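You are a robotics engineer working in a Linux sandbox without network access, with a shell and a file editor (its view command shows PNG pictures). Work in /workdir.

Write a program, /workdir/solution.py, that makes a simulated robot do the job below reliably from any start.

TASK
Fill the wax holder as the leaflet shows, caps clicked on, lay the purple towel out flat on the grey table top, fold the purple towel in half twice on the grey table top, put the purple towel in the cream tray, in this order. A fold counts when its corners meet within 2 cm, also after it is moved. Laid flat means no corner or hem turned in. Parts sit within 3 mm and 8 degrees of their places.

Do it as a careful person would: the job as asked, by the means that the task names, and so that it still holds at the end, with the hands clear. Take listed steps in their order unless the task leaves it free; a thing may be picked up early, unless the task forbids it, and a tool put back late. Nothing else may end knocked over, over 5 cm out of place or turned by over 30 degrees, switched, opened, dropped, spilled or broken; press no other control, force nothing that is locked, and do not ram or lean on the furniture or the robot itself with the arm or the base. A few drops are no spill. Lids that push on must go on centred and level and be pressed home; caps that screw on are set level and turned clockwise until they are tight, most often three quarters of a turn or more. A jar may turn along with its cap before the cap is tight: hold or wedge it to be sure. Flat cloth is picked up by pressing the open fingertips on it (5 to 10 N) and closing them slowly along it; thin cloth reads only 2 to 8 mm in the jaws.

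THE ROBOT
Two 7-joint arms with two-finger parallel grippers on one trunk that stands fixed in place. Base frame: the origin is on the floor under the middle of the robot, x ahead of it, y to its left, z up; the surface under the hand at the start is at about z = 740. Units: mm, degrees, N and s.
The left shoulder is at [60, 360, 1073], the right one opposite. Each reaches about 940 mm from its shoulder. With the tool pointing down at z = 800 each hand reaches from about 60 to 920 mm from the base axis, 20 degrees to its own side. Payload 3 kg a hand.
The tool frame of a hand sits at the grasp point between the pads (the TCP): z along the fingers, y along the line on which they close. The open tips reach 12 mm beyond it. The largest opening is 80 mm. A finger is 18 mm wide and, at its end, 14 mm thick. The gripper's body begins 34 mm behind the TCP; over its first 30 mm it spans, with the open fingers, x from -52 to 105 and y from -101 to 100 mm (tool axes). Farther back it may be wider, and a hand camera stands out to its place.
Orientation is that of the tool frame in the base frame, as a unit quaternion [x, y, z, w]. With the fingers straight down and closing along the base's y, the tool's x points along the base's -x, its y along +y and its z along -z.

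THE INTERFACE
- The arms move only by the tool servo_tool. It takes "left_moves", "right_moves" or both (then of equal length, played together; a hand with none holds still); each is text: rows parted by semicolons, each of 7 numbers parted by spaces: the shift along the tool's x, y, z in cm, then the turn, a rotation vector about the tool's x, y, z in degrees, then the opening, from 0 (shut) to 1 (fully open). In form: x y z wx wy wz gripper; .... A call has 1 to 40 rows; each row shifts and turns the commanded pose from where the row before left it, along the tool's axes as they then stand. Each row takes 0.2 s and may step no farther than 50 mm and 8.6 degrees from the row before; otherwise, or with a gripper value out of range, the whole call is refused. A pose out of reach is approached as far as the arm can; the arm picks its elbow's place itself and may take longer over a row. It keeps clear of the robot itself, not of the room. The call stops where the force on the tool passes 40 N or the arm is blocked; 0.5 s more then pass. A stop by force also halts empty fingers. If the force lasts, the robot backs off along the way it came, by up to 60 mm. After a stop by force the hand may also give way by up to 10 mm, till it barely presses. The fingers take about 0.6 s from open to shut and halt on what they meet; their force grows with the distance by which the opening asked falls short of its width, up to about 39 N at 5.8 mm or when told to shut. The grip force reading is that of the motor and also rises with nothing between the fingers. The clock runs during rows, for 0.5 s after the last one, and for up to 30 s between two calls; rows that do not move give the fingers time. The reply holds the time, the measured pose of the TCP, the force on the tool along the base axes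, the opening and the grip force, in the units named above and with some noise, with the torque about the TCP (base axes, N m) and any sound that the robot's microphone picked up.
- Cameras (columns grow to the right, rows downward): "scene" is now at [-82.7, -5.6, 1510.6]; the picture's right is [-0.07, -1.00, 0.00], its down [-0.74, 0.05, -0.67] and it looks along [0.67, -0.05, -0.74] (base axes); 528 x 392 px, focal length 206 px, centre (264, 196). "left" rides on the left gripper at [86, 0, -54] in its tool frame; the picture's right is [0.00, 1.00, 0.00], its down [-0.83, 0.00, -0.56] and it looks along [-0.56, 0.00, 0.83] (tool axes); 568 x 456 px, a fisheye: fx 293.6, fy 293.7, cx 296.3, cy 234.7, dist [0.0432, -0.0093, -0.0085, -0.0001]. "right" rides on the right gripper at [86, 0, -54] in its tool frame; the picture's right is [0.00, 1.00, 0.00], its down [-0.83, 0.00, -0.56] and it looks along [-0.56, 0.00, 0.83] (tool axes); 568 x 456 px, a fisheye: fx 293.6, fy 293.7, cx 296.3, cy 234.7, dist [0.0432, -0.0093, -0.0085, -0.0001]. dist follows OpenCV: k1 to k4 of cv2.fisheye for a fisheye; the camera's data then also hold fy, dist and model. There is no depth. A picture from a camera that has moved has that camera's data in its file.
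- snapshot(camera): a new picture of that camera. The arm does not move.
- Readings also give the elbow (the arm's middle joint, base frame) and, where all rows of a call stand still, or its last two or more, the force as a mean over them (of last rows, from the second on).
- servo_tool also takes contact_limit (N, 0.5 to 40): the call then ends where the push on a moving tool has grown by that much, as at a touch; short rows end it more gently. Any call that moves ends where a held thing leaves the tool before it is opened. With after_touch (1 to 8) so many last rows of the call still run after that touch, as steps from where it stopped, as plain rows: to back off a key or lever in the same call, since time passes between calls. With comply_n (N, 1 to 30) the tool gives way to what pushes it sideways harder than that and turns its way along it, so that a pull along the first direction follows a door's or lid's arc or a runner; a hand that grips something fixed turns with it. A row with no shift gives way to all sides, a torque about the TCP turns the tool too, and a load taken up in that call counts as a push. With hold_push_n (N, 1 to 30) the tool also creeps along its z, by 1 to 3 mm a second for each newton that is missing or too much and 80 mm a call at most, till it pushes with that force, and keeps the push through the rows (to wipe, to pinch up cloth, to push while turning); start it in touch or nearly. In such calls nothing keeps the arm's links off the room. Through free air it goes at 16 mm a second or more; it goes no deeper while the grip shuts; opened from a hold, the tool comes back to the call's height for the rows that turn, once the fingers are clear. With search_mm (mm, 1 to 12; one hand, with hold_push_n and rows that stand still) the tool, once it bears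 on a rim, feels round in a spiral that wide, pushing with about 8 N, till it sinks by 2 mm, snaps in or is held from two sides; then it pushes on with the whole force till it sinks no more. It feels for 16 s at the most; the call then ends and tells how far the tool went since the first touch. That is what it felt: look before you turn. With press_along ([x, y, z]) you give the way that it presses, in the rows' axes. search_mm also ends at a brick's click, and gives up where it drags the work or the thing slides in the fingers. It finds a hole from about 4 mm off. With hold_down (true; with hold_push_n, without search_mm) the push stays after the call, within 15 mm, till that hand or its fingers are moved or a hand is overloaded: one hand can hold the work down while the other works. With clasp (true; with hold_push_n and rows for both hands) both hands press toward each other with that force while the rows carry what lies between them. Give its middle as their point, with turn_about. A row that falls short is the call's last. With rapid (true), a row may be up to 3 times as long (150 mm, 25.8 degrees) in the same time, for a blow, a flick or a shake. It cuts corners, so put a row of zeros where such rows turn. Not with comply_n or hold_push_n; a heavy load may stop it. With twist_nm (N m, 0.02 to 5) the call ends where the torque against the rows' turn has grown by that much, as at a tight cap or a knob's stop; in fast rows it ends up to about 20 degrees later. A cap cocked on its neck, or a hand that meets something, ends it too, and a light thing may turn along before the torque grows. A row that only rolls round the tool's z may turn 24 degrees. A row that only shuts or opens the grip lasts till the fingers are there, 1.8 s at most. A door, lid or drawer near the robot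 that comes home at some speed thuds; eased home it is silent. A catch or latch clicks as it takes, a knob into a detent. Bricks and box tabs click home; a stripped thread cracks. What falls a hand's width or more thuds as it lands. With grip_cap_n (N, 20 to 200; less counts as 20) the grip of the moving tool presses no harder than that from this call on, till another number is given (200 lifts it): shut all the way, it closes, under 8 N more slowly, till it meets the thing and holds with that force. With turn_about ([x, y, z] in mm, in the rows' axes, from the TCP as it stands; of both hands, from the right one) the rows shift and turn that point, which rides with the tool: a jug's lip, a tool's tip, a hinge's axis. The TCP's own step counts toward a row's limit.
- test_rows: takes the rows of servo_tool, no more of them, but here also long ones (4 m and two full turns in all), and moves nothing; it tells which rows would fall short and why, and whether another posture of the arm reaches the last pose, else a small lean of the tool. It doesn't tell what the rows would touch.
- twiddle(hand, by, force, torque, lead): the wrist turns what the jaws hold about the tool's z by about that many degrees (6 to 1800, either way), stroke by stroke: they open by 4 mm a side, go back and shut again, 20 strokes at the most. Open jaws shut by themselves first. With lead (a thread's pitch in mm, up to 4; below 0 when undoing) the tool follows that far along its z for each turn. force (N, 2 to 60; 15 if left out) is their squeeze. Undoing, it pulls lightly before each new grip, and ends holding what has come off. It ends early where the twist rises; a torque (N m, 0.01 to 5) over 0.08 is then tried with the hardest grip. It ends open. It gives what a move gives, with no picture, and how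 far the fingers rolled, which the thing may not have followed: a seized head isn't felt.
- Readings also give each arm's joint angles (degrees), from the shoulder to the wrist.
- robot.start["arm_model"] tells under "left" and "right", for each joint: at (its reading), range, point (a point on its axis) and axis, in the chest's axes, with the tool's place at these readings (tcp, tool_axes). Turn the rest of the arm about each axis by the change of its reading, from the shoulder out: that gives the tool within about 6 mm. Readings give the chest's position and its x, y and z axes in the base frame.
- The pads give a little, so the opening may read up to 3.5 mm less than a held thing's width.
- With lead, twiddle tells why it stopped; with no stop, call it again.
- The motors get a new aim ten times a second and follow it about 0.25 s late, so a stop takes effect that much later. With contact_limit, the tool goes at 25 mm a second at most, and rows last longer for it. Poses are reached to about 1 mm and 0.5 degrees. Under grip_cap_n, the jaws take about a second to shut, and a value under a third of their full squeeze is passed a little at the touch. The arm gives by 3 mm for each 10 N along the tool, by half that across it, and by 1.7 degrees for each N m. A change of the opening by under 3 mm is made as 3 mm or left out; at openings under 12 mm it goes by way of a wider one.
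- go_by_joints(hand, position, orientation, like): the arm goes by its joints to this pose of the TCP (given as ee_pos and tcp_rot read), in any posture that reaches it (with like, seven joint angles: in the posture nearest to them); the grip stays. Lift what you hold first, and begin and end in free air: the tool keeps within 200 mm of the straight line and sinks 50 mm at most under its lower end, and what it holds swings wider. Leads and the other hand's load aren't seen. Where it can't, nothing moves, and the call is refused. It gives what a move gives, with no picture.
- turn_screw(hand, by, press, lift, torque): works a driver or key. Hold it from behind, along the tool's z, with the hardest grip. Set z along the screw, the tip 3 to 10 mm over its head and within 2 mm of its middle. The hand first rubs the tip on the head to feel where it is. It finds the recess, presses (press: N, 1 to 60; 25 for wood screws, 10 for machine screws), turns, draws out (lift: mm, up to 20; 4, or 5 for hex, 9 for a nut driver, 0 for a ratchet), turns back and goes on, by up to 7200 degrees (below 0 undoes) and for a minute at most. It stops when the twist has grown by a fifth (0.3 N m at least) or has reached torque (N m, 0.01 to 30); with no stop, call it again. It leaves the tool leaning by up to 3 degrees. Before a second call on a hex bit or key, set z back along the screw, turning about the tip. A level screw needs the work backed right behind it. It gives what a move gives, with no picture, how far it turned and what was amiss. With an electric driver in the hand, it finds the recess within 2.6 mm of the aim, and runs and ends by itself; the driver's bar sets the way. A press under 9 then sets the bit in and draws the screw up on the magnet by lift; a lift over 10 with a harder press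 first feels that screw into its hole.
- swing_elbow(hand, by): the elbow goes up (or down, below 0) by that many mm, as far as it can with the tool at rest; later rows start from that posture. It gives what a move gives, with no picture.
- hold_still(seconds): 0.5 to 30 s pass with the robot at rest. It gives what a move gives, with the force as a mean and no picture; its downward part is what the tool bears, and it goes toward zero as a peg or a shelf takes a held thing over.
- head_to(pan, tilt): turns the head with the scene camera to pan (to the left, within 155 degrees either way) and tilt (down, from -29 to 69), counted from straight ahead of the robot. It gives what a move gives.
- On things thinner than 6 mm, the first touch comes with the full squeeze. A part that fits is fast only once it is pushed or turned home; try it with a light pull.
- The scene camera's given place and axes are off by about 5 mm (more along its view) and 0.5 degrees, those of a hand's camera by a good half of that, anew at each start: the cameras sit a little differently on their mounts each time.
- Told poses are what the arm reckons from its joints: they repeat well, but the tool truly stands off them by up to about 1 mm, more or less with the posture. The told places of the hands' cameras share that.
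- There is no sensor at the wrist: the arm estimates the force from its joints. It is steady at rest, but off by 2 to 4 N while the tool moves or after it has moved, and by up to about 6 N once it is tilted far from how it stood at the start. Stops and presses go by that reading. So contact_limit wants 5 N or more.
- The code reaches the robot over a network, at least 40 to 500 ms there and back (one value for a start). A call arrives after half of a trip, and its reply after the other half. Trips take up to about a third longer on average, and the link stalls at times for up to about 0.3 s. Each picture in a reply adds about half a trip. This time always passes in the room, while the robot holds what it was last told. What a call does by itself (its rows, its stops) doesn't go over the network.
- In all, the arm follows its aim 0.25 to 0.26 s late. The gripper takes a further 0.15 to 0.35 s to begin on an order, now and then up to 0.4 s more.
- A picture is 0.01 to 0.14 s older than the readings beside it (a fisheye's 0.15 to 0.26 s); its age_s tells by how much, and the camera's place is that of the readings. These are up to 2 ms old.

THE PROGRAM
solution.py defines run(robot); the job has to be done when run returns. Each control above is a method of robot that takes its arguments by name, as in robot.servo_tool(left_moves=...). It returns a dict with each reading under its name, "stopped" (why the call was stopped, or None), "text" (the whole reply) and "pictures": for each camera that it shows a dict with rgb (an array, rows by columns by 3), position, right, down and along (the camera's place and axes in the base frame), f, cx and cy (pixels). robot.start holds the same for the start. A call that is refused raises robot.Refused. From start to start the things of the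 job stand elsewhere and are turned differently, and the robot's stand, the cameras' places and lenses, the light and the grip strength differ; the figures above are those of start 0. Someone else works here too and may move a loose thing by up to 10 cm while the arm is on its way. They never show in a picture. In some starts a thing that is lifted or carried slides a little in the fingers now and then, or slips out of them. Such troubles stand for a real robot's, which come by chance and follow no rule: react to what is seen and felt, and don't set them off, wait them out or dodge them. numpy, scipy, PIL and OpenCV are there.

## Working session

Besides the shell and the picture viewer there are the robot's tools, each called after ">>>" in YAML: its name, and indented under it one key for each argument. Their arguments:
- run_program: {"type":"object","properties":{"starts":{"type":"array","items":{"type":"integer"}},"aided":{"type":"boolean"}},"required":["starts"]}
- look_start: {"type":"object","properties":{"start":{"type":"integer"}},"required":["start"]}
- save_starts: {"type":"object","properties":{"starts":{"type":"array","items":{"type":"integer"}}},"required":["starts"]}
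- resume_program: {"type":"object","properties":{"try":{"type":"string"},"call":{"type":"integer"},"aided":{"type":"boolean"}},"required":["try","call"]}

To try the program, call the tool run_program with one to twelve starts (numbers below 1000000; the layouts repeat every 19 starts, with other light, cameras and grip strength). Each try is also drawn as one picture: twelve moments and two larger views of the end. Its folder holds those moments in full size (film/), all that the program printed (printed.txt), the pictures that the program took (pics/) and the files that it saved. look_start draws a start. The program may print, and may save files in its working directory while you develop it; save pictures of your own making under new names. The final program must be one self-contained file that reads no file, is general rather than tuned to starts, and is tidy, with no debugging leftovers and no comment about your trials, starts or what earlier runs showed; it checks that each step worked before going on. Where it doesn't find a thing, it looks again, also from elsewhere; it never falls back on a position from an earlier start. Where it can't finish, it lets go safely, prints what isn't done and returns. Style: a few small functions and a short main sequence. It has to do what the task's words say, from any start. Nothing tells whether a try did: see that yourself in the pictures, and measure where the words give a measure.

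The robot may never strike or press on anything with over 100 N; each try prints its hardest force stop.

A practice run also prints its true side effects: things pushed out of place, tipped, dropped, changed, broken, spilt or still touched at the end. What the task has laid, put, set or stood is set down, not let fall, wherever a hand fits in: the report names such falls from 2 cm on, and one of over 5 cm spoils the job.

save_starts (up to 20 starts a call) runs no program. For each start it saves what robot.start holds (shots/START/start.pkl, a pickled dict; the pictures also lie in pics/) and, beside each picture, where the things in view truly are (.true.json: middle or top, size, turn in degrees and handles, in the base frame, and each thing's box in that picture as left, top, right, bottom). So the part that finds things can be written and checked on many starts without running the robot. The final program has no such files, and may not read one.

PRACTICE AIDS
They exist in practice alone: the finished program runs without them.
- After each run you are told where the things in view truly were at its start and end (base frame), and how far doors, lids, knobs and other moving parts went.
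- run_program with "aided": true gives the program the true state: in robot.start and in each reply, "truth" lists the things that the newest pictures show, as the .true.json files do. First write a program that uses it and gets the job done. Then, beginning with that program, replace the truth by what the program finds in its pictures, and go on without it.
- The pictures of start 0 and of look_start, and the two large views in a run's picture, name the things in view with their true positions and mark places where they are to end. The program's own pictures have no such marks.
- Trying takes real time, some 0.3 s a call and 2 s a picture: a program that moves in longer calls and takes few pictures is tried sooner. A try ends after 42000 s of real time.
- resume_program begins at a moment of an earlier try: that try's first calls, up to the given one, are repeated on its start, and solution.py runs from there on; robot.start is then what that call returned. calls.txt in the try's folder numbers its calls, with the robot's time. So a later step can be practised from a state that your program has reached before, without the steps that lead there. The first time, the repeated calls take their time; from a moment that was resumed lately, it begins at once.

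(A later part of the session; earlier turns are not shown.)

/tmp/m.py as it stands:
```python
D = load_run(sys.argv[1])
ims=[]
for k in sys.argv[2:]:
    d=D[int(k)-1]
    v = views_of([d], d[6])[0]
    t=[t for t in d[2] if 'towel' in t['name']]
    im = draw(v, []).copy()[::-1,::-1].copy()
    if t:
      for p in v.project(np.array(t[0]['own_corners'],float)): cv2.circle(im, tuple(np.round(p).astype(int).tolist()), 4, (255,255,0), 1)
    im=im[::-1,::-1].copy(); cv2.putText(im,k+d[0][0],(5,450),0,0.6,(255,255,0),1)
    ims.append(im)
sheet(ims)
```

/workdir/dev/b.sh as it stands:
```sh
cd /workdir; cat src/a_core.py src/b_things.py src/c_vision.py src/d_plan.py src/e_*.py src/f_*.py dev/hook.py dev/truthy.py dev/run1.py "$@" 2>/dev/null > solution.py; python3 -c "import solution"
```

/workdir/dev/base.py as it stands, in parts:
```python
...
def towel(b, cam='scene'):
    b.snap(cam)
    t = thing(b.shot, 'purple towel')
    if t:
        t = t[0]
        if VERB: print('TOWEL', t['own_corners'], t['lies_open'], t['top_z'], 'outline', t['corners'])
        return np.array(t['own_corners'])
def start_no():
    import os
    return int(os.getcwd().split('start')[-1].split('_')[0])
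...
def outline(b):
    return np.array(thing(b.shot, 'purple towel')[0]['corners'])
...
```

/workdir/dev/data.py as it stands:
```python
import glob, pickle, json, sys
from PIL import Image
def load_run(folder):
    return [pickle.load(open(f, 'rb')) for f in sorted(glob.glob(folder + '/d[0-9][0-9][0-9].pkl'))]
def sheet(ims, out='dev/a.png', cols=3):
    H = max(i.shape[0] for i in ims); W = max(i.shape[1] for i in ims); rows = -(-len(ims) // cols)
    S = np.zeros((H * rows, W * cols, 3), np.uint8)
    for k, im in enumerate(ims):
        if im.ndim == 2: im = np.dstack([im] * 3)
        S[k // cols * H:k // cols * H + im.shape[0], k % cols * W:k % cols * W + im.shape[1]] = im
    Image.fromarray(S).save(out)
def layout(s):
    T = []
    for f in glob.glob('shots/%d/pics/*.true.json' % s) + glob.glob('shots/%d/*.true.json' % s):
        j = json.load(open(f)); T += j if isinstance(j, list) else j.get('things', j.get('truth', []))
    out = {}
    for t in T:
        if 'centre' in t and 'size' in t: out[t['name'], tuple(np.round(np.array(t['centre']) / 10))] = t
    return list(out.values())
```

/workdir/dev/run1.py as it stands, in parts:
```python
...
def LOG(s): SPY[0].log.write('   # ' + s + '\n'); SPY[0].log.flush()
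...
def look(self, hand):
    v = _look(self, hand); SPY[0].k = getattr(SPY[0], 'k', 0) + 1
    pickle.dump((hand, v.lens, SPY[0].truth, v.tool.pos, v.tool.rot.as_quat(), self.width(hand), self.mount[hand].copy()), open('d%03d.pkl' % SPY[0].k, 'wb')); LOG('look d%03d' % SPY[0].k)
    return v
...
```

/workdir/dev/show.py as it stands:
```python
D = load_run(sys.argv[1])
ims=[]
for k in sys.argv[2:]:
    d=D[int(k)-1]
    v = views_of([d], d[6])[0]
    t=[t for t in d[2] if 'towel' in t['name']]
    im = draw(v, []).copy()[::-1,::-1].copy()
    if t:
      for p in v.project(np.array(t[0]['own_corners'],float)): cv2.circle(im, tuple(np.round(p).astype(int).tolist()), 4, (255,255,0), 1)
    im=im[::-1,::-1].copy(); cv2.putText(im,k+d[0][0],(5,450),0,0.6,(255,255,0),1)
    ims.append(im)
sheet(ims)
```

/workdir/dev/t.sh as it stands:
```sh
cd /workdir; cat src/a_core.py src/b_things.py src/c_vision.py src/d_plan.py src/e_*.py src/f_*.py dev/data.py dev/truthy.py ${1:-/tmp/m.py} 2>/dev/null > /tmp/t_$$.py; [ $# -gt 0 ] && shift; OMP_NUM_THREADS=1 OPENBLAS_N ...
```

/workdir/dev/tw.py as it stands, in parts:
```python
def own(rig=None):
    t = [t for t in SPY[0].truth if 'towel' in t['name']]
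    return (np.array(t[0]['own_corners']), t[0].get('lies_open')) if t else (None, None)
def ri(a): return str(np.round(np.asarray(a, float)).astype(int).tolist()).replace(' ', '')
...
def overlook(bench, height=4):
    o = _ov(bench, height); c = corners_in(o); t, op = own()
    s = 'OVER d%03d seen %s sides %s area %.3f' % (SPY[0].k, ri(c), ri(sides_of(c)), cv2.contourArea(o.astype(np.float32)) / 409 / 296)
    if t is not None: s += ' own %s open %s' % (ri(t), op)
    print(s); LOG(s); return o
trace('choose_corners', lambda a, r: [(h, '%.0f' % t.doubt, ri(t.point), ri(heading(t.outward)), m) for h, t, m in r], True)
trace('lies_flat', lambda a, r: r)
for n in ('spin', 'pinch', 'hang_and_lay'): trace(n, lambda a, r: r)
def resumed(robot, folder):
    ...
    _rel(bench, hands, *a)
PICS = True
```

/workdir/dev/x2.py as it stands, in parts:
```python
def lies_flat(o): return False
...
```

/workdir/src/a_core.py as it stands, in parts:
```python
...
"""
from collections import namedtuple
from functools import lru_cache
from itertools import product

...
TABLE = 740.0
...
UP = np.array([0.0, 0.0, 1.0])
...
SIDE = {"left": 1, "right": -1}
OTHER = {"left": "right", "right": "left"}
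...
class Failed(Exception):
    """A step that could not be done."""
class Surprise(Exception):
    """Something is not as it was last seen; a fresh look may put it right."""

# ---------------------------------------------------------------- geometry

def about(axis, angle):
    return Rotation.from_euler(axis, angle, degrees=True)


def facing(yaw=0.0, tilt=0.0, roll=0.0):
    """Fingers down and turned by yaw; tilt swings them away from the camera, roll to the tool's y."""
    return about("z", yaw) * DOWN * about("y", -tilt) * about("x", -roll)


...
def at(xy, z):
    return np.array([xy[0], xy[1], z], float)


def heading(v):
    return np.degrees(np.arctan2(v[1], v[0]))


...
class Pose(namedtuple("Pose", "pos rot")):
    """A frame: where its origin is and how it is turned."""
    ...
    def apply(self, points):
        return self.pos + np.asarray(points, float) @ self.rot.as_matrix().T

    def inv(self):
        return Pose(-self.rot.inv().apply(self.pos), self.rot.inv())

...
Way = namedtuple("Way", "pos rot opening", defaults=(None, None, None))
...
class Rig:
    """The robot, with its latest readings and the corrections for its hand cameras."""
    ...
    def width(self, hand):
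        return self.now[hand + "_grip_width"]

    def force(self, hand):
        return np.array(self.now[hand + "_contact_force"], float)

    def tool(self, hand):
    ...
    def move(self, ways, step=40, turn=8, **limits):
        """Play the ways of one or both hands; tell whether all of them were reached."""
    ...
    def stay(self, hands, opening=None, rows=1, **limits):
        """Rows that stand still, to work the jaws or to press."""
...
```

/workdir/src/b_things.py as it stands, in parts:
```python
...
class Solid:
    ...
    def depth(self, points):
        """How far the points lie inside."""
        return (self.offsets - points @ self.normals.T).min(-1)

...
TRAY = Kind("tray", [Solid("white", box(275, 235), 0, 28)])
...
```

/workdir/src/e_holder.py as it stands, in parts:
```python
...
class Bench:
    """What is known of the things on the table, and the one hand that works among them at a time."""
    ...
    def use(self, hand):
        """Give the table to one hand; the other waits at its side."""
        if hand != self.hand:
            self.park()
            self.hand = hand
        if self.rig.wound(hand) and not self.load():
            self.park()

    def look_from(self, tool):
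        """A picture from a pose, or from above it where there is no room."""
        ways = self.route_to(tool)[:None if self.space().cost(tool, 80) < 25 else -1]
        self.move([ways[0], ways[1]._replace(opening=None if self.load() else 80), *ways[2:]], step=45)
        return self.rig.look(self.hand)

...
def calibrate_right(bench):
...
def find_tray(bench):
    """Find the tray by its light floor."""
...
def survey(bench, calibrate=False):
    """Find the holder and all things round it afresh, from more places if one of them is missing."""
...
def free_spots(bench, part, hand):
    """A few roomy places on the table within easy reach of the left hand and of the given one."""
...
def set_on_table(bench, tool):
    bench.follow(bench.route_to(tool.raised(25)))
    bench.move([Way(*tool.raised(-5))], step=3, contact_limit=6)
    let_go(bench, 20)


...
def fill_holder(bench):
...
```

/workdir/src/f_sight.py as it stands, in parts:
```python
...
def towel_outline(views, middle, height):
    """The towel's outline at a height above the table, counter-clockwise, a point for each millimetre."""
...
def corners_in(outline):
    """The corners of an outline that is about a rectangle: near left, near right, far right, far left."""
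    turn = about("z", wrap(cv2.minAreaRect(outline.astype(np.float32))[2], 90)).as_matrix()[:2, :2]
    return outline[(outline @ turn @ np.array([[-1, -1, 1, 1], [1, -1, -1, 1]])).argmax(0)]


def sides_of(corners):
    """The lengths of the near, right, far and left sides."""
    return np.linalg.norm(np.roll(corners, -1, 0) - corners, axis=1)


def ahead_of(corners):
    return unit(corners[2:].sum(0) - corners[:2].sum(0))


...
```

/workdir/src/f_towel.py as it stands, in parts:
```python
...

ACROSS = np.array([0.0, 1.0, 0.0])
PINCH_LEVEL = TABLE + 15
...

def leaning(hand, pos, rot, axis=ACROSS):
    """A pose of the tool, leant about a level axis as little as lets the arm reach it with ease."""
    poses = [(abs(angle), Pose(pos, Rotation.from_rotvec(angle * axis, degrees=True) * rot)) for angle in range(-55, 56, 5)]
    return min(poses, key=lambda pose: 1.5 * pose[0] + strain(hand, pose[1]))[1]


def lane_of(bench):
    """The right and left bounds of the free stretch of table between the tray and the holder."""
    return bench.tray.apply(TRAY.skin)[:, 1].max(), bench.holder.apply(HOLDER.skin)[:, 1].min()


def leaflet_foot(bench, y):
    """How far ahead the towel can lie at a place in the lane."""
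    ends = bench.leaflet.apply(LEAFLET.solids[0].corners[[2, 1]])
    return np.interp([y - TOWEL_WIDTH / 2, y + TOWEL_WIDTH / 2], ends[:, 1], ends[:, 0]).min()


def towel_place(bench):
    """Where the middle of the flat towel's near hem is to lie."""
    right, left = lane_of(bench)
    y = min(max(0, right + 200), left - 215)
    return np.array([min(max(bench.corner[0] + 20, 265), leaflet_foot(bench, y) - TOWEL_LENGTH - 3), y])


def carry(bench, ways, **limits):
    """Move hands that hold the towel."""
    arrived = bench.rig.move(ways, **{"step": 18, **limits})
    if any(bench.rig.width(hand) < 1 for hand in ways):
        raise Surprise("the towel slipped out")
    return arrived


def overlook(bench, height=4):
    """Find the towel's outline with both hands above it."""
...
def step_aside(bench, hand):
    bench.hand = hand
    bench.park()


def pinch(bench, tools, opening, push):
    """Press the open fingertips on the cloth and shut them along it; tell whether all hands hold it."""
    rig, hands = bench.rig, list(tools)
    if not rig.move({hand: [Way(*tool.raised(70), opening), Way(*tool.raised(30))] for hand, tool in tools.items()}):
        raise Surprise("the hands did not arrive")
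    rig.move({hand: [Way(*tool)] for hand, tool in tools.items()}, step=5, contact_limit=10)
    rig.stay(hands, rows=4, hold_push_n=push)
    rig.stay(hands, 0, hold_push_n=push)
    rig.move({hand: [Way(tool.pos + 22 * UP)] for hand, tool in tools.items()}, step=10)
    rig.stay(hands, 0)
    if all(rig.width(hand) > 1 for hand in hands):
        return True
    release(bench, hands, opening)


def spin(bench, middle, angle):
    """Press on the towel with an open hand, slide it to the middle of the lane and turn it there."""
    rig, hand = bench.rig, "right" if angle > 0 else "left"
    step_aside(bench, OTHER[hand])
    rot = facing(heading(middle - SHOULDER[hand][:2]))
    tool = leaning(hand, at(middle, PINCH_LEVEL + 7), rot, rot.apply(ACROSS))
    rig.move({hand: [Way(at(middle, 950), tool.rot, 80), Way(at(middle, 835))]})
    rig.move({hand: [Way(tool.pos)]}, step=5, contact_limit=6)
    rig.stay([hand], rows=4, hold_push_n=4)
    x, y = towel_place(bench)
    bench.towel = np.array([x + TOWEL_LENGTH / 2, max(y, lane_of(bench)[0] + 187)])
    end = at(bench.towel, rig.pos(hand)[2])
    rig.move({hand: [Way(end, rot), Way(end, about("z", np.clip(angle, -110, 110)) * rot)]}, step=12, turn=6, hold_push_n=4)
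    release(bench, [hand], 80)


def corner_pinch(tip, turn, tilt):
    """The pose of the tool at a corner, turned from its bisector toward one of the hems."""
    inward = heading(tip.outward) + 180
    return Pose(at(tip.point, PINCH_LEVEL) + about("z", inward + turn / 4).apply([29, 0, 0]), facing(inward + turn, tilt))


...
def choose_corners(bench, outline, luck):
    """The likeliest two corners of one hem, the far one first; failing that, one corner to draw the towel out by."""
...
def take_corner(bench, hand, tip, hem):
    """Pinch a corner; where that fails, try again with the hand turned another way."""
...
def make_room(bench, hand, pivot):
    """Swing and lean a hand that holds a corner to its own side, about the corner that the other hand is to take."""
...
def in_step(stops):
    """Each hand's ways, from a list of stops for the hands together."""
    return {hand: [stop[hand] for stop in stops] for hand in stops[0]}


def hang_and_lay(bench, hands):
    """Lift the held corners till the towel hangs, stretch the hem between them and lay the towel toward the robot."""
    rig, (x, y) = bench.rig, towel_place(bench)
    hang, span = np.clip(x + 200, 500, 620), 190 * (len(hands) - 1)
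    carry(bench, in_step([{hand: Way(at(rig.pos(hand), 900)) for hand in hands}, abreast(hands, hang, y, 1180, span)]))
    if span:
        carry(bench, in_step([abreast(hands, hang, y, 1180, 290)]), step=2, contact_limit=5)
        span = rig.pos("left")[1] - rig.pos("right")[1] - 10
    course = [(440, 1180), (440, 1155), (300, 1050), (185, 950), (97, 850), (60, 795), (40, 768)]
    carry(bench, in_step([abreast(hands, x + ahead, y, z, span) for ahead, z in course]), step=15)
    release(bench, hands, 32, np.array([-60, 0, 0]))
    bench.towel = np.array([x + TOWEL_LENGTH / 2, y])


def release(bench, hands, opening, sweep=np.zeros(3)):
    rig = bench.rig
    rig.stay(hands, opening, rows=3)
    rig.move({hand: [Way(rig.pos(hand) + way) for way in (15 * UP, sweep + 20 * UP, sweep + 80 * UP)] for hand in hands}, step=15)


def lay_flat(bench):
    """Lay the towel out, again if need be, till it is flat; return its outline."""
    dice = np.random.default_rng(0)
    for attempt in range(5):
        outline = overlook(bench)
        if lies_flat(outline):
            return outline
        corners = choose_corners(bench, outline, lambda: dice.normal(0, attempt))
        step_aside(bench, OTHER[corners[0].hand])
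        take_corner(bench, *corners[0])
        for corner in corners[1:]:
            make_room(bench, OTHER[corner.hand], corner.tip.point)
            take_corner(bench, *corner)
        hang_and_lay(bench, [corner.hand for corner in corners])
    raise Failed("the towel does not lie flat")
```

View /workdir/dev/a.png

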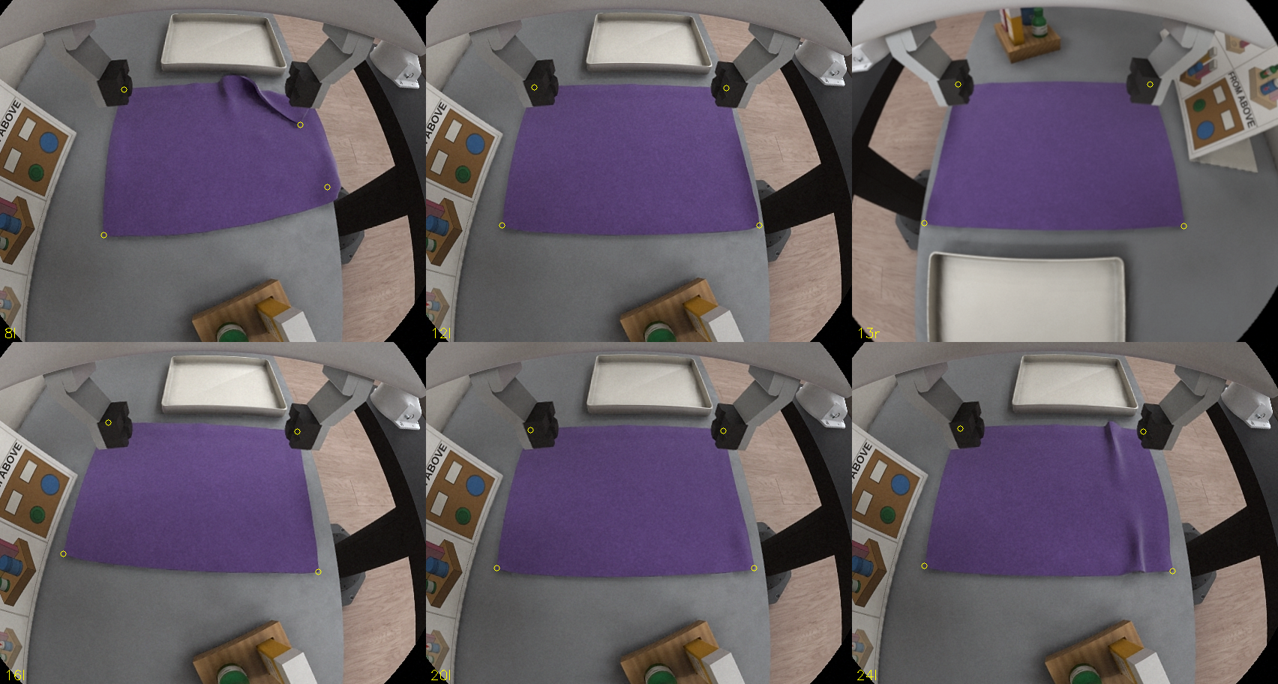

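```bash
cd /workdir && grep -n "OVER" runs/046_start147/log.txt | cut -c1-60; grep -B3 "OVER d0\(13\|17\|21\)" runs/046_start147/log.txt | grep snapshot; python3 - <<'E'
s=open('src/f_towel.py').read()
# drop spin from here; it moves to the folding part
s=s[:s.index('def spin(')]+s[s.index('def corner_pinch('):]
old=s[s.index('def release('):s.index('def lay_flat(')]
new='''def release(bench, hands, opening, onward=np.zeros(3)):
    """Open the jaws, the trailing finger at rest, and leave upward, brushing the hem onward."""
    rig = bench.rig
    stops = [(opening / 2, 0), (opening / 2, 0), (opening / 2, 0), (opening / 2, 12), (55, 20), (55, 85)]
    rig.move({hand: [Way(rig.pos(hand) + by * onward + lift * UP, None, opening) for by, lift in stops]
              for hand in hands}, step=20)


'''
s=s.replace(old,new)
s=s.replace("release(bench, hands, 32, np.array([-60, 0, 0]))","release(bench, hands, 26, -AHEAD)")
s=s.replace("ACROSS = np.array([0.0, 1.0, 0.0])","AHEAD, ACROSS = np.eye(3)[:2]")
s=s.replace('''def leaning(hand, pos, rot, axis=ACROSS):''','''def leaning(hand, pos, rot, axis=ACROSS):''')
open('src/f_towel.py','w').write(s)
open('src/f_wfold.py','w').write('''

# ---------------------------------------------------------------- folding

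# How to fold: the pinch (from the hem, from the side, opening, lean, push), then the arc and where it ends.
Fold = namedtuple("Fold", "layers inside inset opening lean push rise end_height end_lean short")
FIRST_FOLD = Fold(1, 15, 30, 50, 0, 7, 110, 772, 0, 37)
SECOND_FOLD = Fold(2, 18, 28, 52, 6, 8, 85, 788, -15, 47)
LAYER = 5.0


def hem_poses(corners, ahead, inside, inset, z, lean):
    """The poses of both hands at the left and right corner of a hem; lean points the fingers ahead."""
    turn = about("z", heading(ahead))
    return {hand: Pose(at(corner, z) + turn.apply([inside, -side * inset, 0]), turn * about("y", -lean) * facing(-90 * side))
            for (hand, side), corner in zip(SIDE.items(), corners)}


def take_hem(bench, corners, how):
    """Pinch the near hem at both ends, with all of its layers."""
    rig, z = bench.rig, PINCH_LEVEL + (how.opening / 2 + 14) * np.sin(np.radians(how.lean))
    tools = hem_poses(corners[:2], ahead_of(corners), how.inside, how.inset, z, how.lean)
    rig.move({hand: [Way(at(tool.pos, 900), tool.rot, how.opening)] for hand, tool in tools.items()})
    return tools if pinch(bench, tools, how.opening, how.push) else None


def swing_over(bench, starts, ends, rise, shares):
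    """Carry the hem along a part of an arc."""
    stops = [{} for _ in shares]
    for (stop, share), hand in product(zip(stops, shares), SIDE):
        start, end = starts[hand], ends[hand]
        pos = start.pos + share * (end.pos - start.pos) + rise * np.sin(np.pi * share) * UP
        rot = Rotation.from_rotvec(share * (end.rot * start.rot.inv()).as_rotvec()) * start.rot
        stop[hand] = Way(*leaning(hand, pos, rot))
    carry(bench, in_step(stops), step=20)


def fold(bench, outline, how):
    """Fold the near hem onto the far one; return the new outline."""
    rig, corners = bench.rig, corners_in(outline)
    tools = take_hem(bench, corners, how)
    if tools is None:
        raise Surprise("the towel's hem can't be taken")
    ahead, (far, y) = ahead_of(corners), corners[2:].mean(0)
    back = max(30, far - min(745, leaflet_foot(bench, y) - 70)) * ahead
    starts = {hand: Pose(at(tool.pos[:2] - back, 776), tool.rot) for hand, tool in tools.items()}
    carry(bench, {hand: [Way(*start)] for hand, start in starts.items()})
    ends = hem_poses(corners[:1:-1] - back, ahead, -how.short, how.inset, how.end_height, how.end_lean)
    swing_over(bench, starts, ends, how.rise, np.arange(1, 6) / 8)
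    seen = corners_in(towel_outline([rig.look(hand) for hand in SIDE], bench.towel, how.layers * LAYER))
    ends = hem_poses(seen[:1:-1], ahead, -how.short, how.inset, how.end_height, how.end_lean)
    swing_over(bench, starts, ends, how.rise, np.arange(6, 9) / 8)
    release(bench, list(SIDE), 20 + 8 * how.layers, at(ahead, 0))
    bench.towel = seen[2:].mean(0) - ahead * sides_of(corners)[1] / 4
    return overlook(bench, 2 * how.layers * LAYER)


def spin(bench, outline):
    """Press on the folded towel with the open right hand and turn it, its open edge to the left; return its outline."""
    rig, corners, (x, y) = bench.rig, corners_in(outline), towel_place(bench)
    start, yaw = at(corners.mean(0), PINCH_LEVEL + 7), heading(ahead_of(corners))
    rig.move({"left": [Way(np.array([480, 330, 1000]))],
              "right": [Way(at(start, 900), facing(yaw), 80), Way(start + 25 * UP)]})
    rig.move({"right": [Way(start)]}, step=5, contact_limit=6)
    rig.stay(["right"], rows=4, hold_push_n=4)
    bench.towel = np.array([x + 170, max(y, lane_of(bench)[0] + 187)])
    end = at(bench.towel, rig.pos("right")[2])
    rig.move({"right": [Way(end), Way(end, facing(100))]}, step=12, turn=6, hold_push_n=4)
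    release(bench, ["right"], 80)
    return overlook(bench, 2 * LAYER)


def put_in_tray(bench, outline):
    """Take the four layers at the open edge, next to the towel's corners, and lay them in the tray."""
    rig, corners = bench.rig, corners_in(outline)
    turn = about("z", heading(ahead_of(corners)))
    tool = Pose(at(corners[3], PINCH_LEVEL + 6) + turn.apply([-45, -16, 0]), turn * about("x", -8) * facing())
    rig.move({"left": [Way(np.array([480, 450, 1000]))], "right": [Way(at(tool.pos, 900), tool.rot, 64)]})
    if not pinch(bench, {"right": tool}, 64, 10):
        raise Surprise("the folded towel can't be taken")
    lift = [Way(at(tool.pos + turn.apply([0, -by, 0]), z)) for by, z in ((5, 800), (50, 900), (110, 990))]
    lay = [Way(*leaning("right", at(bench.tray.apply([ahead - 75, 29, 0]), z), bench.tray.rot * about("z", 90) * about("x", -8) * facing()))
           for ahead, z in ((160, 990), (150, 940), (90, 890), (35, 825), (0, 778))]
    carry(bench, {"right": lift + lay}, step=20, turn=6)
    release(bench, ["right"], 48)
    bench.towel = bench.tray.pos[:2]
''')
s=open('dev/tw.py').read()
s=s.replace("for n in ('spin', 'pinch', 'hang_and_lay')","for n in ('pinch', 'hang_and_lay')").replace("PICS = True","PICS = False")
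s=s.replace("""    print(s); LOG(s); return o""","""    if t is not None: s += ' gaps %s' % ri([np.linalg.norm((t[i] - t[j])[:2]) for i in range(4) for j in range(i)])
    print(s); LOG(s); return o
_hp = hem_poses
def hem_poses(corners, *a):
    t, op = own(); s = '  hem %s own %s' % (ri(corners), None if t is None else ri(t)); LOG(s); return _hp(corners, *a)""")
open('dev/tw.py','w').write(s)
E
cat > dev/x3.py <<'E'
PICS = True
def run(robot):
    bench = resumed(robot, '036_start%d' % start_no())
    bench.towel = np.array([665., -30])
    o = overlook(bench)
    o = fold(bench, o, FIRST_FOLD)
    o = spin(bench, o)
    o = fold(bench, o, SECOND_FOLD)
    put_in_tray(bench, o)
    bench.rig.move({'right': [Way(at(bench.towel + [40, 0], 950), facing(0, -20), 80)]}); bench.rig.look('right'); print(own())
E
sh dev/b.sh dev/tw.py dev/x3.py; tail -3 runs/046_start147/calls.txt | cut -c1-100
```

```text
15:   # OVER d004 seen [[558,-3],[656,-114],[771,-71],[791,6
72:   # OVER d009 seen [[429,65],[429,-137],[829,-169],[811,
115:   # OVER d013 seen [[450,114],[450,-174],[867,-178],[86
158:   # OVER d017 seen [[479,116],[460,-173],[876,-196],[89
201:   # OVER d021 seen [[461,113],[461,-174],[878,-177],[87
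245:   # OVER d025 seen [[474,115],[474,-174],[869,-179],[87
90 snapshot {'camera': 'right'} tNone 
124 snapshot {'camera': 'right'} tNone 
158 snapshot {'camera': 'right'} tNone 
405 811.9 s snapshot
406 813.2 s hold_still
407 813.5 s snapshot
```

>>> resume_program:
  try: "046_start147"
  call: 304
  aided: true

```text
start 147: the program ran to its end; ended at 688 s after 80 calls; force stops 0; side effects: none; picture: runs/047_start147/film.png
truly, at the start (base frame, mm): wooden holder middle [586.0, 277.0, 757.0], turned 114.0 degrees; yellow wax cartridge middle [762.0, 263.0, 800.0], turned -47.0 degrees; pink wax cartridge middle [824.0, 201.0, 800.0], turned -55.0 degrees; green oil bottle middle [738.0, 435.0, 788.0], turned -162.0 degrees; blue talc shaker middle [825.0, 86.0, 780.0], turned 164.0 degrees; cartridge cap middle [727.0, 370.0, 753.0], turned -108.0 degrees; cartridge cap middle [829.0, 363.0, 753.0], turned 154.0 degrees; talc cap middle [831.0, 450.0, 748.0], turned -161.0 degrees; purple towel middle [686.0, -42.0, 771.0], its own corners [[611.0, -94.0, 743.0], [719.0, -42.0, 744.0], [796.0, 65.0, 756.0], [555.0, -4.0, 745.0]], 26% lying open; grey table top top [810.0, 0.0, 740.0], turned -90.0 degrees; cream tray inside top [615.0, -335.0, 744.0], turned -90.0 degrees; cream tray middle [615.0, -335.0, 754.0], turned -90.0 degrees
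truly, at the end (base frame, mm): wooden holder middle [587.0, 277.0, 757.0], turned 114.0 degrees; yellow wax cartridge middle [573.0, 231.0, 806.0], turned -66.0 degrees; pink wax cartridge middle [544.0, 296.0, 806.0], turned -66.0 degrees; green oil bottle middle [625.0, 254.0, 794.0], turned 84.0 degrees; cartridge cap middle [544.0, 296.0, 859.0], turned -66.0 degrees; cartridge cap middle [573.0, 231.0, 859.0], turned 114.0 degrees; talc cap middle [597.0, 320.0, 825.0], turned 122.0 degrees; purple towel middle [613.0, -316.0, 756.0], its own corners [[505.0, -271.0, 753.0], [504.0, -250.0, 760.0], [505.0, -269.0, 767.0], [503.0, -272.0, 747.0]], 27% lying open; grey table top top [810.0, 0.0, 740.0], turned -90.0 degrees; cream tray inside top [615.0, -335.0, 744.0], turned -90.0 degrees; cream tray middle [615.0, -335.0, 754.0], turned -90.0 degrees
OVER d002 seen [[449,114],[450,-174],[867,-179],[866,113]] sides [288,417,291,417] area 1.016 own [[451,-176,749],[453,115,753],[863,114,752],[866,-180,746]] open 1.0 gaps [291,504,410,415,508,294]
  rel d006 [('[703,82,773]', 2.8), ('[705,-147,772]', 2.8)]
OVER d008 seen [[537,117],[539,-176],[737,-175],[736,115]] sides [293,198,290,199] area 0.499 own [[737,-177,749],[736,115,753],[738,115,748],[742,-180,743]] open 0.51 gaps [292,292,2,6,295,295]
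  rel d009 [('[624,-15,760]', 79.9)]
OVER d011 seen [[503,97],[468,-98],[749,-130],[780,65]] sides [198,282,198,279] area 0.462 own [[781,65,749],[503,97,752],[504,100,747],[784,69,743]] open 0.48 gaps [280,279,3,5,282,282]
  rel d015 [('[695,39,788]', 8.5), ('[670,-103,788]', 9.6)]
OVER d017 seen [[615,88],[584,-112],[713,-141],[765,46]] sides [203,131,194,156] area 0.258 own [[747,62,749],[768,48,759],[746,54,768],[751,68,743]] open 0.27 gaps [25,8,23,7,26,15]
  rel d018 [('[553,-292,778]', 10.4)]
(array([[ 505., -271.,  753.],
       [ 504., -250.,  760.],
       [ 505., -269.,  767.],
       [ 503., -272.,  747.]]), 0.27)
```

```bash
cd /workdir; grep "hem \[" runs/047_start147/log.txt
```

```text
   #   hem [[449,114],[450,-174]] own [[451,-176,749],[453,115,753],[863,114,752],[866,-180,746]]
   #   hem [[745,113],[745,-178]] own [[451,-176,749],[453,115,753],[863,114,752],[866,-180,746]]
   #   hem [[740,112],[742,-177]] own [[572,-175,878],[574,115,879],[737,113,752],[742,-179,746]]
   #   hem [[503,97],[468,-98]] own [[781,65,749],[503,97,752],[504,100,747],[784,69,743]]
   #   hem [[750,69],[719,-126]] own [[781,65,749],[503,97,752],[504,100,747],[784,69,743]]
   #   hem [[745,62],[713,-136]] own [[747,62,749],[611,80,860],[621,84,858],[751,68,743]]
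```

```bash
cd /workdir && sh dev/t.sh dev/show.py runs/047_start147 3 7 8 9 10 11 12 16 17 18 19 && python3 -c "
from PIL import Image
i=Image.open('dev/a.png'); i.resize((i.width*3//4,i.height*3//4)).save('dev/a.png')"; ls -l --time-style=full-iso runs/047_start147/d0{01,08,11,17,19}.pkl | cut -c33-; grep -n "look d0\(01\|08\|11\|17\|19\)" -B2 runs/047_start147/log.txt | grep hold_still
```

```text
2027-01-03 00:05:01.856208723 +0000 runs/047_start147/d001.pkl
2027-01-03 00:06:20.701999511 +0000 runs/047_start147/d008.pkl
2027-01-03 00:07:04.308661648 +0000 runs/047_start147/d011.pkl
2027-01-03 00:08:29.197346285 +0000 runs/047_start147/d017.pkl
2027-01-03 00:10:31.133634560 +0000 runs/047_start147/d019.pkl
2-2 hold_still {'seconds': 0.5} t552.6 []
41-28 hold_still {'seconds': 0.5} t589.4 []
58-40 hold_still {'seconds': 0.5} t615.7 []
94-64 hold_still {'seconds': 0.5} t650.9 []
114-79 hold_still {'seconds': 0.5} t687.5 []
```

View /workdir/dev/a.png

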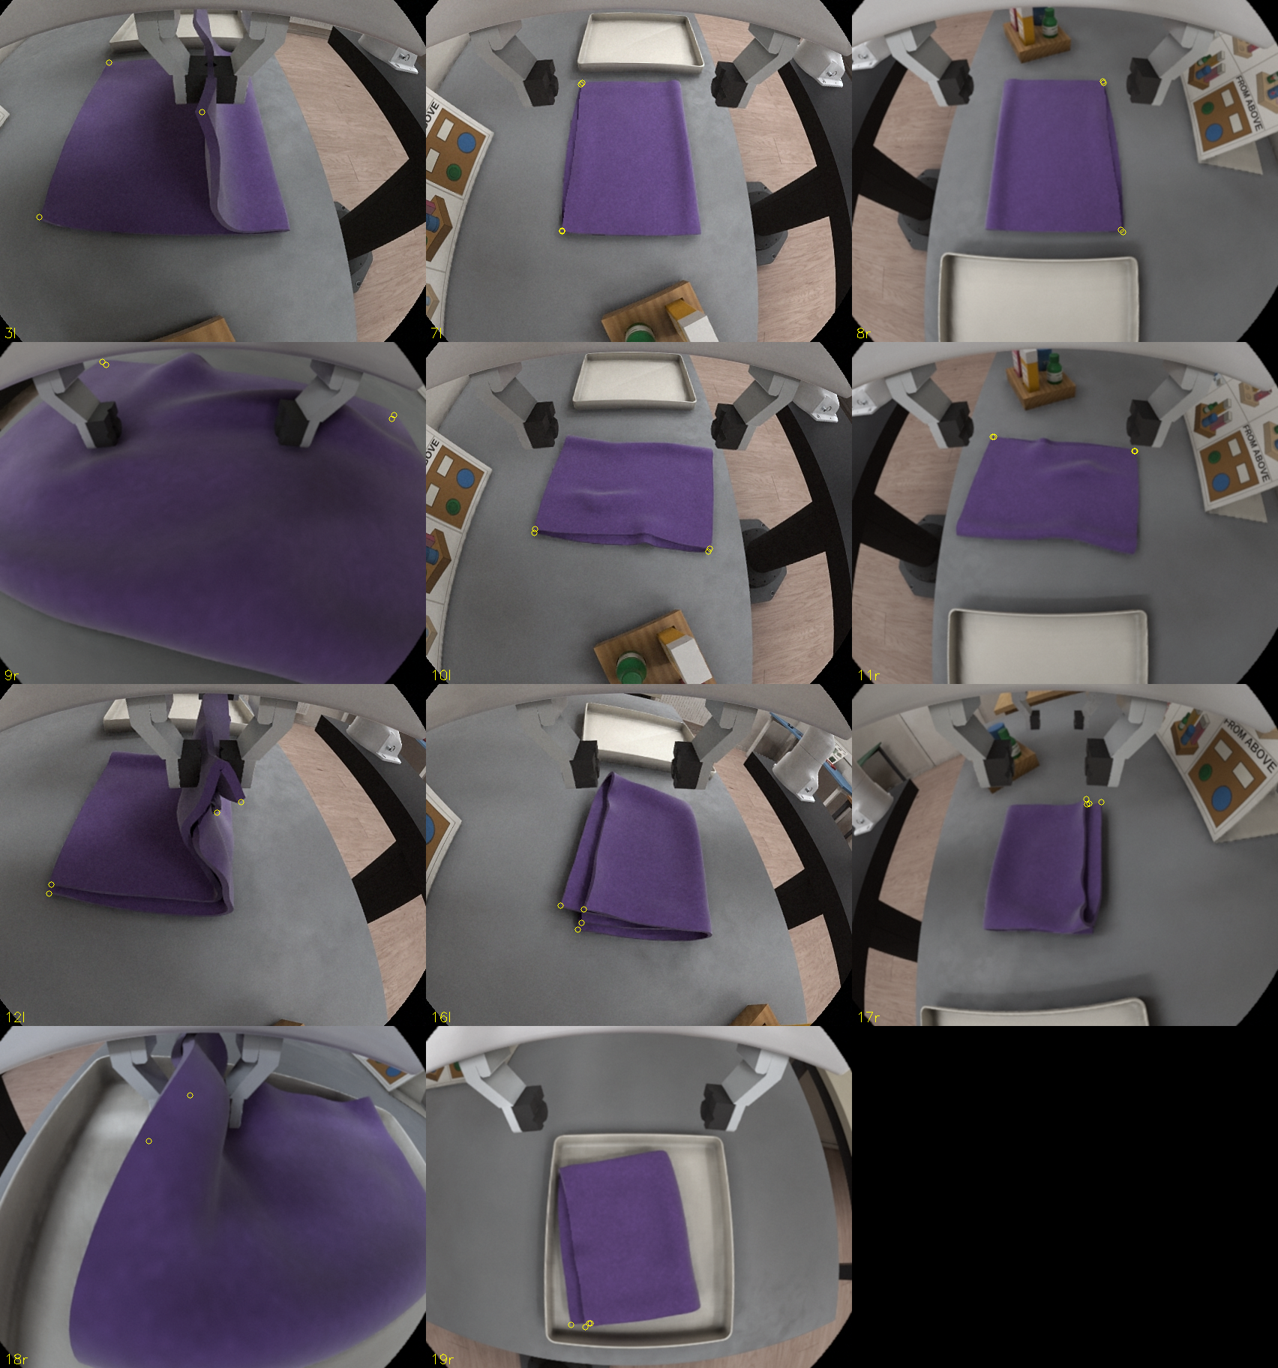

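```bash
cd /workdir && python3 - <<'E'
s=open('src/f_towel.py').read()
old=s[s.index('def lay_flat('):]
new='''def lay_down(bench):
    """Lay down whatever the hands still hold of the towel."""
    for _ in SIDE:
        hands = [hand for hand in SIDE if bench.rig.holds(hand)]
        with looking_again():
            if len(hands) == 1:
                step_aside(bench, OTHER[hands[0]])
            if hands:
                hang_and_lay(bench, hands)


def lay_flat(bench):
    """Lay the towel out, again if need be, till it is flat; return its outline."""
    dice = np.random.default_rng()
    for attempt in range(8):
        with looking_again():
            outline = overlook(bench)
            if lies_flat(outline):
                return outline
            corners = choose_corners(bench, outline, lambda: dice.normal(0, attempt))
            step_aside(bench, OTHER[corners[0].hand])
            take_corner(bench, *corners[0])
            for corner in corners[1:]:
                make_room(bench, OTHER[corner.hand], corner.tip.point)
                take_corner(bench, *corner)
        lay_down(bench)
    raise Failed("the towel does not lie flat")
'''
s=s.replace(old,new)
s=s.replace('''    if any(bench.rig.width(hand) < 1 for hand in ways):''','''    if not all(bench.rig.holds(hand) for hand in ways):''')
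s=s.replace('''    if all(rig.width(hand) > 1 for hand in hands):''','''    if all(rig.holds(hand) for hand in hands):''')
open('src/f_towel.py','w').write(s)

s=open('src/a_core.py').read()
s=s.replace('''    def force(self, hand):
        return np.array(self.now[hand + "_contact_force"], float)
''','''    def holds(self, hand):
        """Whether the jaws were told to shut and have something between them."""
        return self.opening[hand] == 0 and 0.8 < self.width(hand) < 50
''')
s=s.replace('''from collections import namedtuple
''','''from collections import namedtuple
from contextlib import contextmanager
''')
s=s.replace('''

# ---------------------------------------------------------------- geometry
''','''

@contextmanager
def looking_again():
    """Give up the steps in hand at a surprise, and say why."""
    try:
        yield
    except Surprise as surprise:
        print("looking again:", surprise)


# ---------------------------------------------------------------- geometry
''')
open('src/a_core.py','w').write(s)

open('src/f_wfold.py','w').write('''

# ---------------------------------------------------------------- folding

# How to fold: the pinch (from the hem, from the sides, opening, lean and push), the arc and where it ends.
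# The first fold ends a little aside, since in the second the inner layer has the shorter way round.
Fold = namedtuple("Fold", "layers inside inset opening lean push rise end_height end_lean short aside size")
FIRST_FOLD = Fold(1, 15, 30, 50, 0, 7, 110, 772, 0, 36, -10, (300, 200))
SECOND_FOLD = Fold(2, 18, 28, 52, 6, 8, 85, 788, -15, 52, 4, (200, 140))
LAYER = 5.0


def hem_poses(corners, ahead, offset, inset, z, lean):
    """The poses of both hands at the left and right corner of a hem; lean points the fingers ahead."""
    turn = about("z", heading(ahead))
    return {hand: Pose(at(corner, z) + turn.apply([offset[0], offset[1] - side * inset, 0]),
                       turn * about("y", -lean) * facing(-90 * side))
            for (hand, side), corner in zip(SIDE.items(), corners)}


def take_hem(bench, outline, how):
    """Pinch the near hem at both ends, with all of its layers; return the towel's corners and the hands' poses."""
    rig, z = bench.rig, PINCH_LEVEL + (how.opening / 2 + 14) * np.sin(np.radians(how.lean))
    for attempt in range(4):
        corners, opening = corners_in(outline), how.opening + 4 * attempt
        tools = hem_poses(corners[:2], ahead_of(corners), (how.inside, 0), how.inset, z, how.lean)
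        rig.move({hand: [Way(at(tool.pos, 880), tool.rot, opening)] for hand, tool in tools.items()})
        again = corners_in(towel_outline([rig.look(hand) for hand in SIDE], bench.towel, how.layers * LAYER))
        if np.allclose(again[:2], corners[:2], atol=10) and pinch(bench, tools, opening, how.push):
            return corners, tools
        outline = overlook(bench, how.layers * LAYER)
    raise Surprise("the towel's hem can't be taken")


def swing_over(bench, starts, far_corners, ahead, how, shares):
    """Carry the hem along a part of an arc that ends at the far corners."""
    ends = hem_poses(far_corners, ahead, (-how.short, how.aside), how.inset, how.end_height, how.end_lean)
    ways = {hand: [] for hand in SIDE}
    for hand, share in product(SIDE, shares):
        start, end = starts[hand], ends[hand]
        pos = start.pos + share * (end.pos - start.pos) + how.rise * np.sin(np.pi * share) * UP
        turn = Rotation.from_rotvec(share * (end.rot * start.rot.inv()).as_rotvec())
        ways[hand].append(Way(*leaning(hand, pos, turn * start.rot)))
    carry(bench, ways, step=20)


def is_folded(outline, how):
    """Whether an outline is no larger than a true fold leaves it, and about as full."""
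    corners, size = corners_in(outline), np.array(how.size * 2)
    full = cv2.contourArea(outline.astype(np.float32)) > 0.88 * np.prod(how.size)
    return full and np.allclose(sides_of(corners), size, atol=16)


def fold(bench, outline, how):
    """Fold the near hem onto the far one; return the new outline."""
    rig = bench.rig
    corners, tools = take_hem(bench, outline, how)
    ahead, (far, y) = ahead_of(corners), corners[2:].mean(0)
    back = max(30, far - min(745, leaflet_foot(bench, y) - 70)) * ahead
    starts = {hand: Pose(at(tool.pos[:2] - back, 776), tool.rot) for hand, tool in tools.items()}
    carry(bench, {hand: [Way(*start)] for hand, start in starts.items()})
    swing_over(bench, starts, corners[:1:-1] - back, ahead, how, np.arange(1, 6) / 8)
    seen = corners_in(towel_outline([rig.look(hand) for hand in SIDE], bench.towel, how.layers * LAYER))
    swing_over(bench, starts, seen[:1:-1], ahead, how, np.arange(6, 9) / 8)
    release(bench, list(SIDE), 20 + 8 * how.layers, at(ahead, 0))
    bench.towel = seen[2:].mean(0) - ahead * how.size[1] / 2
    outline = overlook(bench, 2 * how.layers * LAYER)
    if not is_folded(outline, how):
        raise Surprise("the fold's corners don't meet")
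    return outline


def spin(bench, outline):
    """Press on the folded towel with the open right hand and turn it, its open edge to the left; return its outline."""
    rig, corners, (x, y) = bench.rig, corners_in(outline), towel_place(bench)
    start, yaw = at(corners.mean(0), PINCH_LEVEL + 7), heading(ahead_of(corners))
    rig.move({"left": [Way(np.array([480, 330, 1000]))] * 2,
              "right": [Way(at(start, 900), facing(yaw), 80), Way(start + 20 * UP)]})
    rig.move({"right": [Way(start)]}, step=5, contact_limit=6)
    rig.stay(["right"], rows=4, hold_push_n=4)
    bench.towel = np.array([x + 170, max(y, lane_of(bench)[0] + 187)])
    end = at(bench.towel, rig.pos("right")[2])
    rig.move({"right": [Way(end), Way(end, facing(108)), Way(end, facing(95))]}, step=12, turn=6, hold_push_n=4)
    release(bench, ["right"], 80)
    outline = overlook(bench, 2 * LAYER)
    if not np.allclose(sides_of(corners_in(outline)), FIRST_FOLD.size[::-1] * 2, atol=25):
        raise Surprise("the folded towel did not turn")
    return outline


def in_tray(bench, outline):
    inside = bench.tray.inv().apply(np.insert(outline, 2, TABLE, axis=1))
    return TRAY.solids[0].depth(inside + 10 * UP).min() > -3


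def put_in_tray(bench, outline):
    """Take the four layers at the open edge, next to the towel's corners, and lay them in the tray."""
    rig = bench.rig
    step_aside(bench, "left")
    find_tray(bench)
    for attempt in range(3):
        corners = corners_in(outline)
        turn, scoop = about("z", heading(ahead_of(corners))), about("x", -8) * facing()
        tool = Pose(at(corners[3], PINCH_LEVEL + 6) + turn.apply([-45, -16 - 3 * attempt, 0]), turn * scoop)
        rig.move({"right": [Way(at(tool.pos, 900), tool.rot, 64)]})
        again = corners_in(towel_outline([rig.look("right")], bench.towel, 4 * LAYER))
        if np.allclose(again[3], corners[3], atol=12) and pinch(bench, {"right": tool}, 64, 10):
            break
        outline = overlook(bench, 4 * LAYER)
        step_aside(bench, "left")
    lift = [Way(at(tool.pos + turn.apply([0, -by, 0]), z)) for by, z in ((5, 800), (50, 900), (110, 990))]
    lay = [Way(*leaning("right", at(bench.tray.apply([by - 72, 20, 0]), z), bench.tray.rot * about("z", 90) * scoop))
           for by, z in ((160, 990), (150, 940), (90, 890), (35, 825), (0, 778))]
    carry(bench, {"right": lift + lay}, step=20, turn=6)
    release(bench, ["right"], 48)
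    bench.towel = bench.tray.pos[:2]
    view = bench.look_from(Pose(at(bench.towel + [60, 0], 980), facing(0, -20)))
    if not in_tray(bench, towel_outline([view], bench.towel, 4 * LAYER)):
        raise Surprise("the towel is not in the tray")


def put_towel_away(bench):
    bench.towel = bench.cloth[:, :2].mean(0)
    bench.cloth = bench.cloth[:0]
    for _ in range(3):
        with looking_again():
            outline = fold(bench, lay_flat(bench), FIRST_FOLD)
            outline = fold(bench, spin(bench, outline), SECOND_FOLD)
            return put_in_tray(bench, outline)
        lay_down(bench)
    raise Failed("the towel is not folded and in the tray")
''')
open('src/g_main.py','w').write('''

# ---------------------------------------------------------------- the job

def leave(bench):
    """Put down what is still held and take both hands clear."""
    with looking_again():
        if bench.hold:
            bench.use(bench.hold.hand)
            for spot in free_spots(bench, bench.hold.part, bench.hand)[:1]:
                set_on_table(bench, Pose(at(spot, TABLE), bench.tool().rot))
        lay_down(bench)
        for hand in SIDE:
            step_aside(bench, hand)


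def run(robot):
    bench = Bench(Rig(robot))
    to_do = ["fill the wax holder", "lay out and fold the towel and put it in the tray"]
    try:
        survey(bench, calibrate=True)
        calibrate_right(bench)
        find_tray(bench)
        fill_holder(bench)
        del to_do[0]
        put_towel_away(bench)
        print("done")
    except (Failed, Surprise) as trouble:
        print("%s; not done: %s" % (trouble, "; ".join(to_do)))
    leave(bench)
''')
E
sed -i 's#src/f_\*.py dev/hook.py#src/f_*.py src/g_*.py dev/hook.py#' dev/b.sh; sed -i 's#src/f_\*.py dev/data.py#src/f_*.py src/g_*.py dev/data.py#' dev/t.sh
grep -n "force(" src/*.py; for s in 139 145; do grep -n "RAISED\|slipped" runs/036_start$s/log.txt | head -3; tail -3 runs/036_start$s/printed.txt; ls runs/036_start$s/d*.pkl | wc -l; done; grep -l "slipped" runs/*/printed.txt
```

```text
301:   # put_down RAISED Surprise('the part slipped out')
looking again: the part slipped out
FAILED the cartridge cap is not in its place
placed 6 real 393
65
279:   # pick_up RAISED Surprise('the hand did not arrive')
319:   # put_down RAISED Surprise('the part slipped out')
491:   # press_cap_home RAISED Surprise('the cartridge cap does not sit right')
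looking again: the cartridge cap does not sit right
FAILED the cartridge cap is not in its place
placed 6 real 534
85
runs/034_start116/printed.txt
runs/034_start118/printed.txt
runs/036_start139/printed.txt
runs/036_start145/printed.txt
runs/038_start147/printed.txt
runs/041_start147/printed.txt
runs/042_start147/printed.txt
```

```bash
cd /workdir && sed -n 292,345p runs/036_start139/log.txt | cut -c1-200; echo; sed -n 312,322p runs/036_start145/log.txt | cut -c1-200; grep "search cartridge cap" runs/036_start145/log.txt | tail -5; grep -h "slipped" -B3 runs/034_start11[68]/log.txt | cut -c1-200
```

```text
165 hold_still {'seconds': 0.5} t285.8 []
166 snapshot {'camera': 'left'} tNone 
   # look d038
   # fit cartridge cap -> [698.3,282.1,740.0] y-64 t0 d[0.0,0.8,0.0] sc 0.95 n48
   # pick_up 11.9s 
   # best_hand 0.0s (np.float64(5.835476718270665), 'left')
167 test_rows {} tNone ['every row is in reach']
168 servo_tool {} | l n25 [631.0,463.0,925.4] F[2.6,-0.7,-1.0] w0.2/0.0 j[-9,16,-1,120,0,43,4] t289.8 ['heard: thud', 'stopped in row 14 (left hand): the held thing left the tool; the commanded pose i
169 hold_still {'seconds': 3} t293.4 []
   # put_down RAISED Surprise('the part slipped out')
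170 servo_tool {} | l n10 [539.8,330.7,1060.5] F[1.7,0.6,0.9] w79.6/0.0 j[-2,-2,5,120,1,77,3] t296.8 []
171 hold_still {'seconds': 0.5} t297.9 []
172 snapshot {'camera': 'left'} tNone 
   # look d039
173 servo_tool {} | l n8 [719.9,379.5,1059.4] F[0.8,-0.9,0.7] w79.6/0.0 j[-4,28,3,80,-2,83,-1] t300.7 []
174 hold_still {'seconds': 0.5} t301.9 []
175 snapshot {'camera': 'left'} tNone 
   # look d040
176 servo_tool {} | l n18 [680.3,199.7,1060.0] F[1.7,0.4,0.3] w79.6/0.1 j[5,20,16,93,-20,74,-63] t306.5 []
177 hold_still {'seconds': 0.5} t307.6 []
178 snapshot {'camera': 'left'} tNone 
   # look d041
179 servo_tool {} | l n17 [700.2,300.6,1059.9] F[-1.3,-0.8,0.2] w79.6/0.0 j[-11,9,18,116,-13,37,-155] t312.1 []
180 hold_still {'seconds': 0.5} t313.2 []
181 snapshot {'camera': 'left'} tNone 
   # look d042
   # search 0.3s leaflet [861.0,170.7,740.0] y2 t0 sc 0.55
   # search 2.9s holder [354.7,376.4,740.0] y0 t0 sc 0.21
182 servo_tool {} | l n30 [539.6,328.9,1059.6] F[1.9,0.5,1.8] w79.6/0.0 j[-11,-2,14,120,1,77,3] t323.6 []
183 hold_still {'seconds': 0.5} t324.8 []
184 snapshot {'camera': 'left'} tNone 
   # look d043
185 servo_tool {} | l n8 [719.9,379.6,1059.8] F[1.3,0.8,-1.4] w79.6/0.1 j[-13,28,14,80,-7,82,2] t327.5 []
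186 hold_still {'seconds': 0.5} t328.7 []
187 snapshot {'camera': 'left'} tNone 
   # look d044
188 servo_tool {} | l n18 [680.8,199.7,1059.8] F[0.2,0.3,0.1] w79.6/0.1 j[-4,22,27,93,-24,75,-61] t333.3 []
189 hold_still {'seconds': 0.5} t334.5 []
190 snapshot {'camera': 'left'} tNone 
   # look d045
191 servo_tool {} | l n17 [700.5,300.4,1059.7] F[0.6,-0.7,0.9] w79.6/0.0 j[-22,10,29,115,-17,38,-152] t338.9 []
192 hold_still {'seconds': 0.5} t340.1 []
193 snapshot {'camera': 'left'} tNone 
   # look d046
194 servo_tool {} | l n17 [560.6,520.6,1060.2] F[0.1,-0.7,1.4] w79.6/0.1 j[-33,-5,19,127,-16,55,-96] t344.5 []
195 hold_still {'seconds': 0.5} t345.7 []
196 snapshot {'camera': 'left'} tNone 
   # look d047
197 servo_tool {} | l n14 [500.2,119.5,1058.9] F[2.5,0.2,0.6] w79.6/0.0 j[-18,3,48,116,-2,78,0] t349.5 []
198 hold_still {'seconds': 0.5} t350.6 []
199 snapshot {'camera': 'left'} tNone 
   # look d048
200 servo_tool {} | l n8 [640.3,-20.3,1058.8] F[1.5,-0.4,-1.1] w79.6/0.1 j[6,42,43,67,-25,91,16] t353.3 []
201 hold_still {'seconds': 0.5} t354.4 []

   # look d042
   # fit cartridge cap -> [808.3,296.3,740.4] y-14 t0 d[-0.3,-0.1,0.4] sc 0.71 n48
   # pick_up 11.9s 
   # best_hand 0.0s (np.float64(6.1116710145167), 'left')
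175 test_rows {} tNone ['every row is in reach']
176 servo_tool {} | l n22 [772.4,300.2,929.6] F[0.1,0.9,-1.6] w0.0/22.1 j[-5,40,10,82,4,61,-103] t364.3 ['heard: thud', 'stopped in row 8 (left hand): the held thing left the tool; the commanded pose 
177 hold_still {'seconds': 3} t368.3 []
   # put_down RAISED Surprise('the part slipped out')
178 servo_tool {} | l n24 [539.4,330.4,1059.8] F[1.2,0.5,-1.0] w80.0/0.1 j[-4,-2,7,120,1,76,3] t374.1 []
179 hold_still {'seconds': 0.5} t375.5 []
180 snapshot {'camera': 'left'} tNone 
341 test_rows {} tNone ['every row is in reach']
342 servo_tool {} | l n9 [555.9,287.1,908.9] F[-0.3,-0.1,-0.6] w0.0/15.4 j[6,7,2,137,0,36,-48] t720.2 ['stopped in row 4 (left hand): the held thing left the tool; the commanded pose is now the measur
343 hold_still {'seconds': 3} t724.1 []
   # put_down RAISED Surprise('the part slipped out')
```

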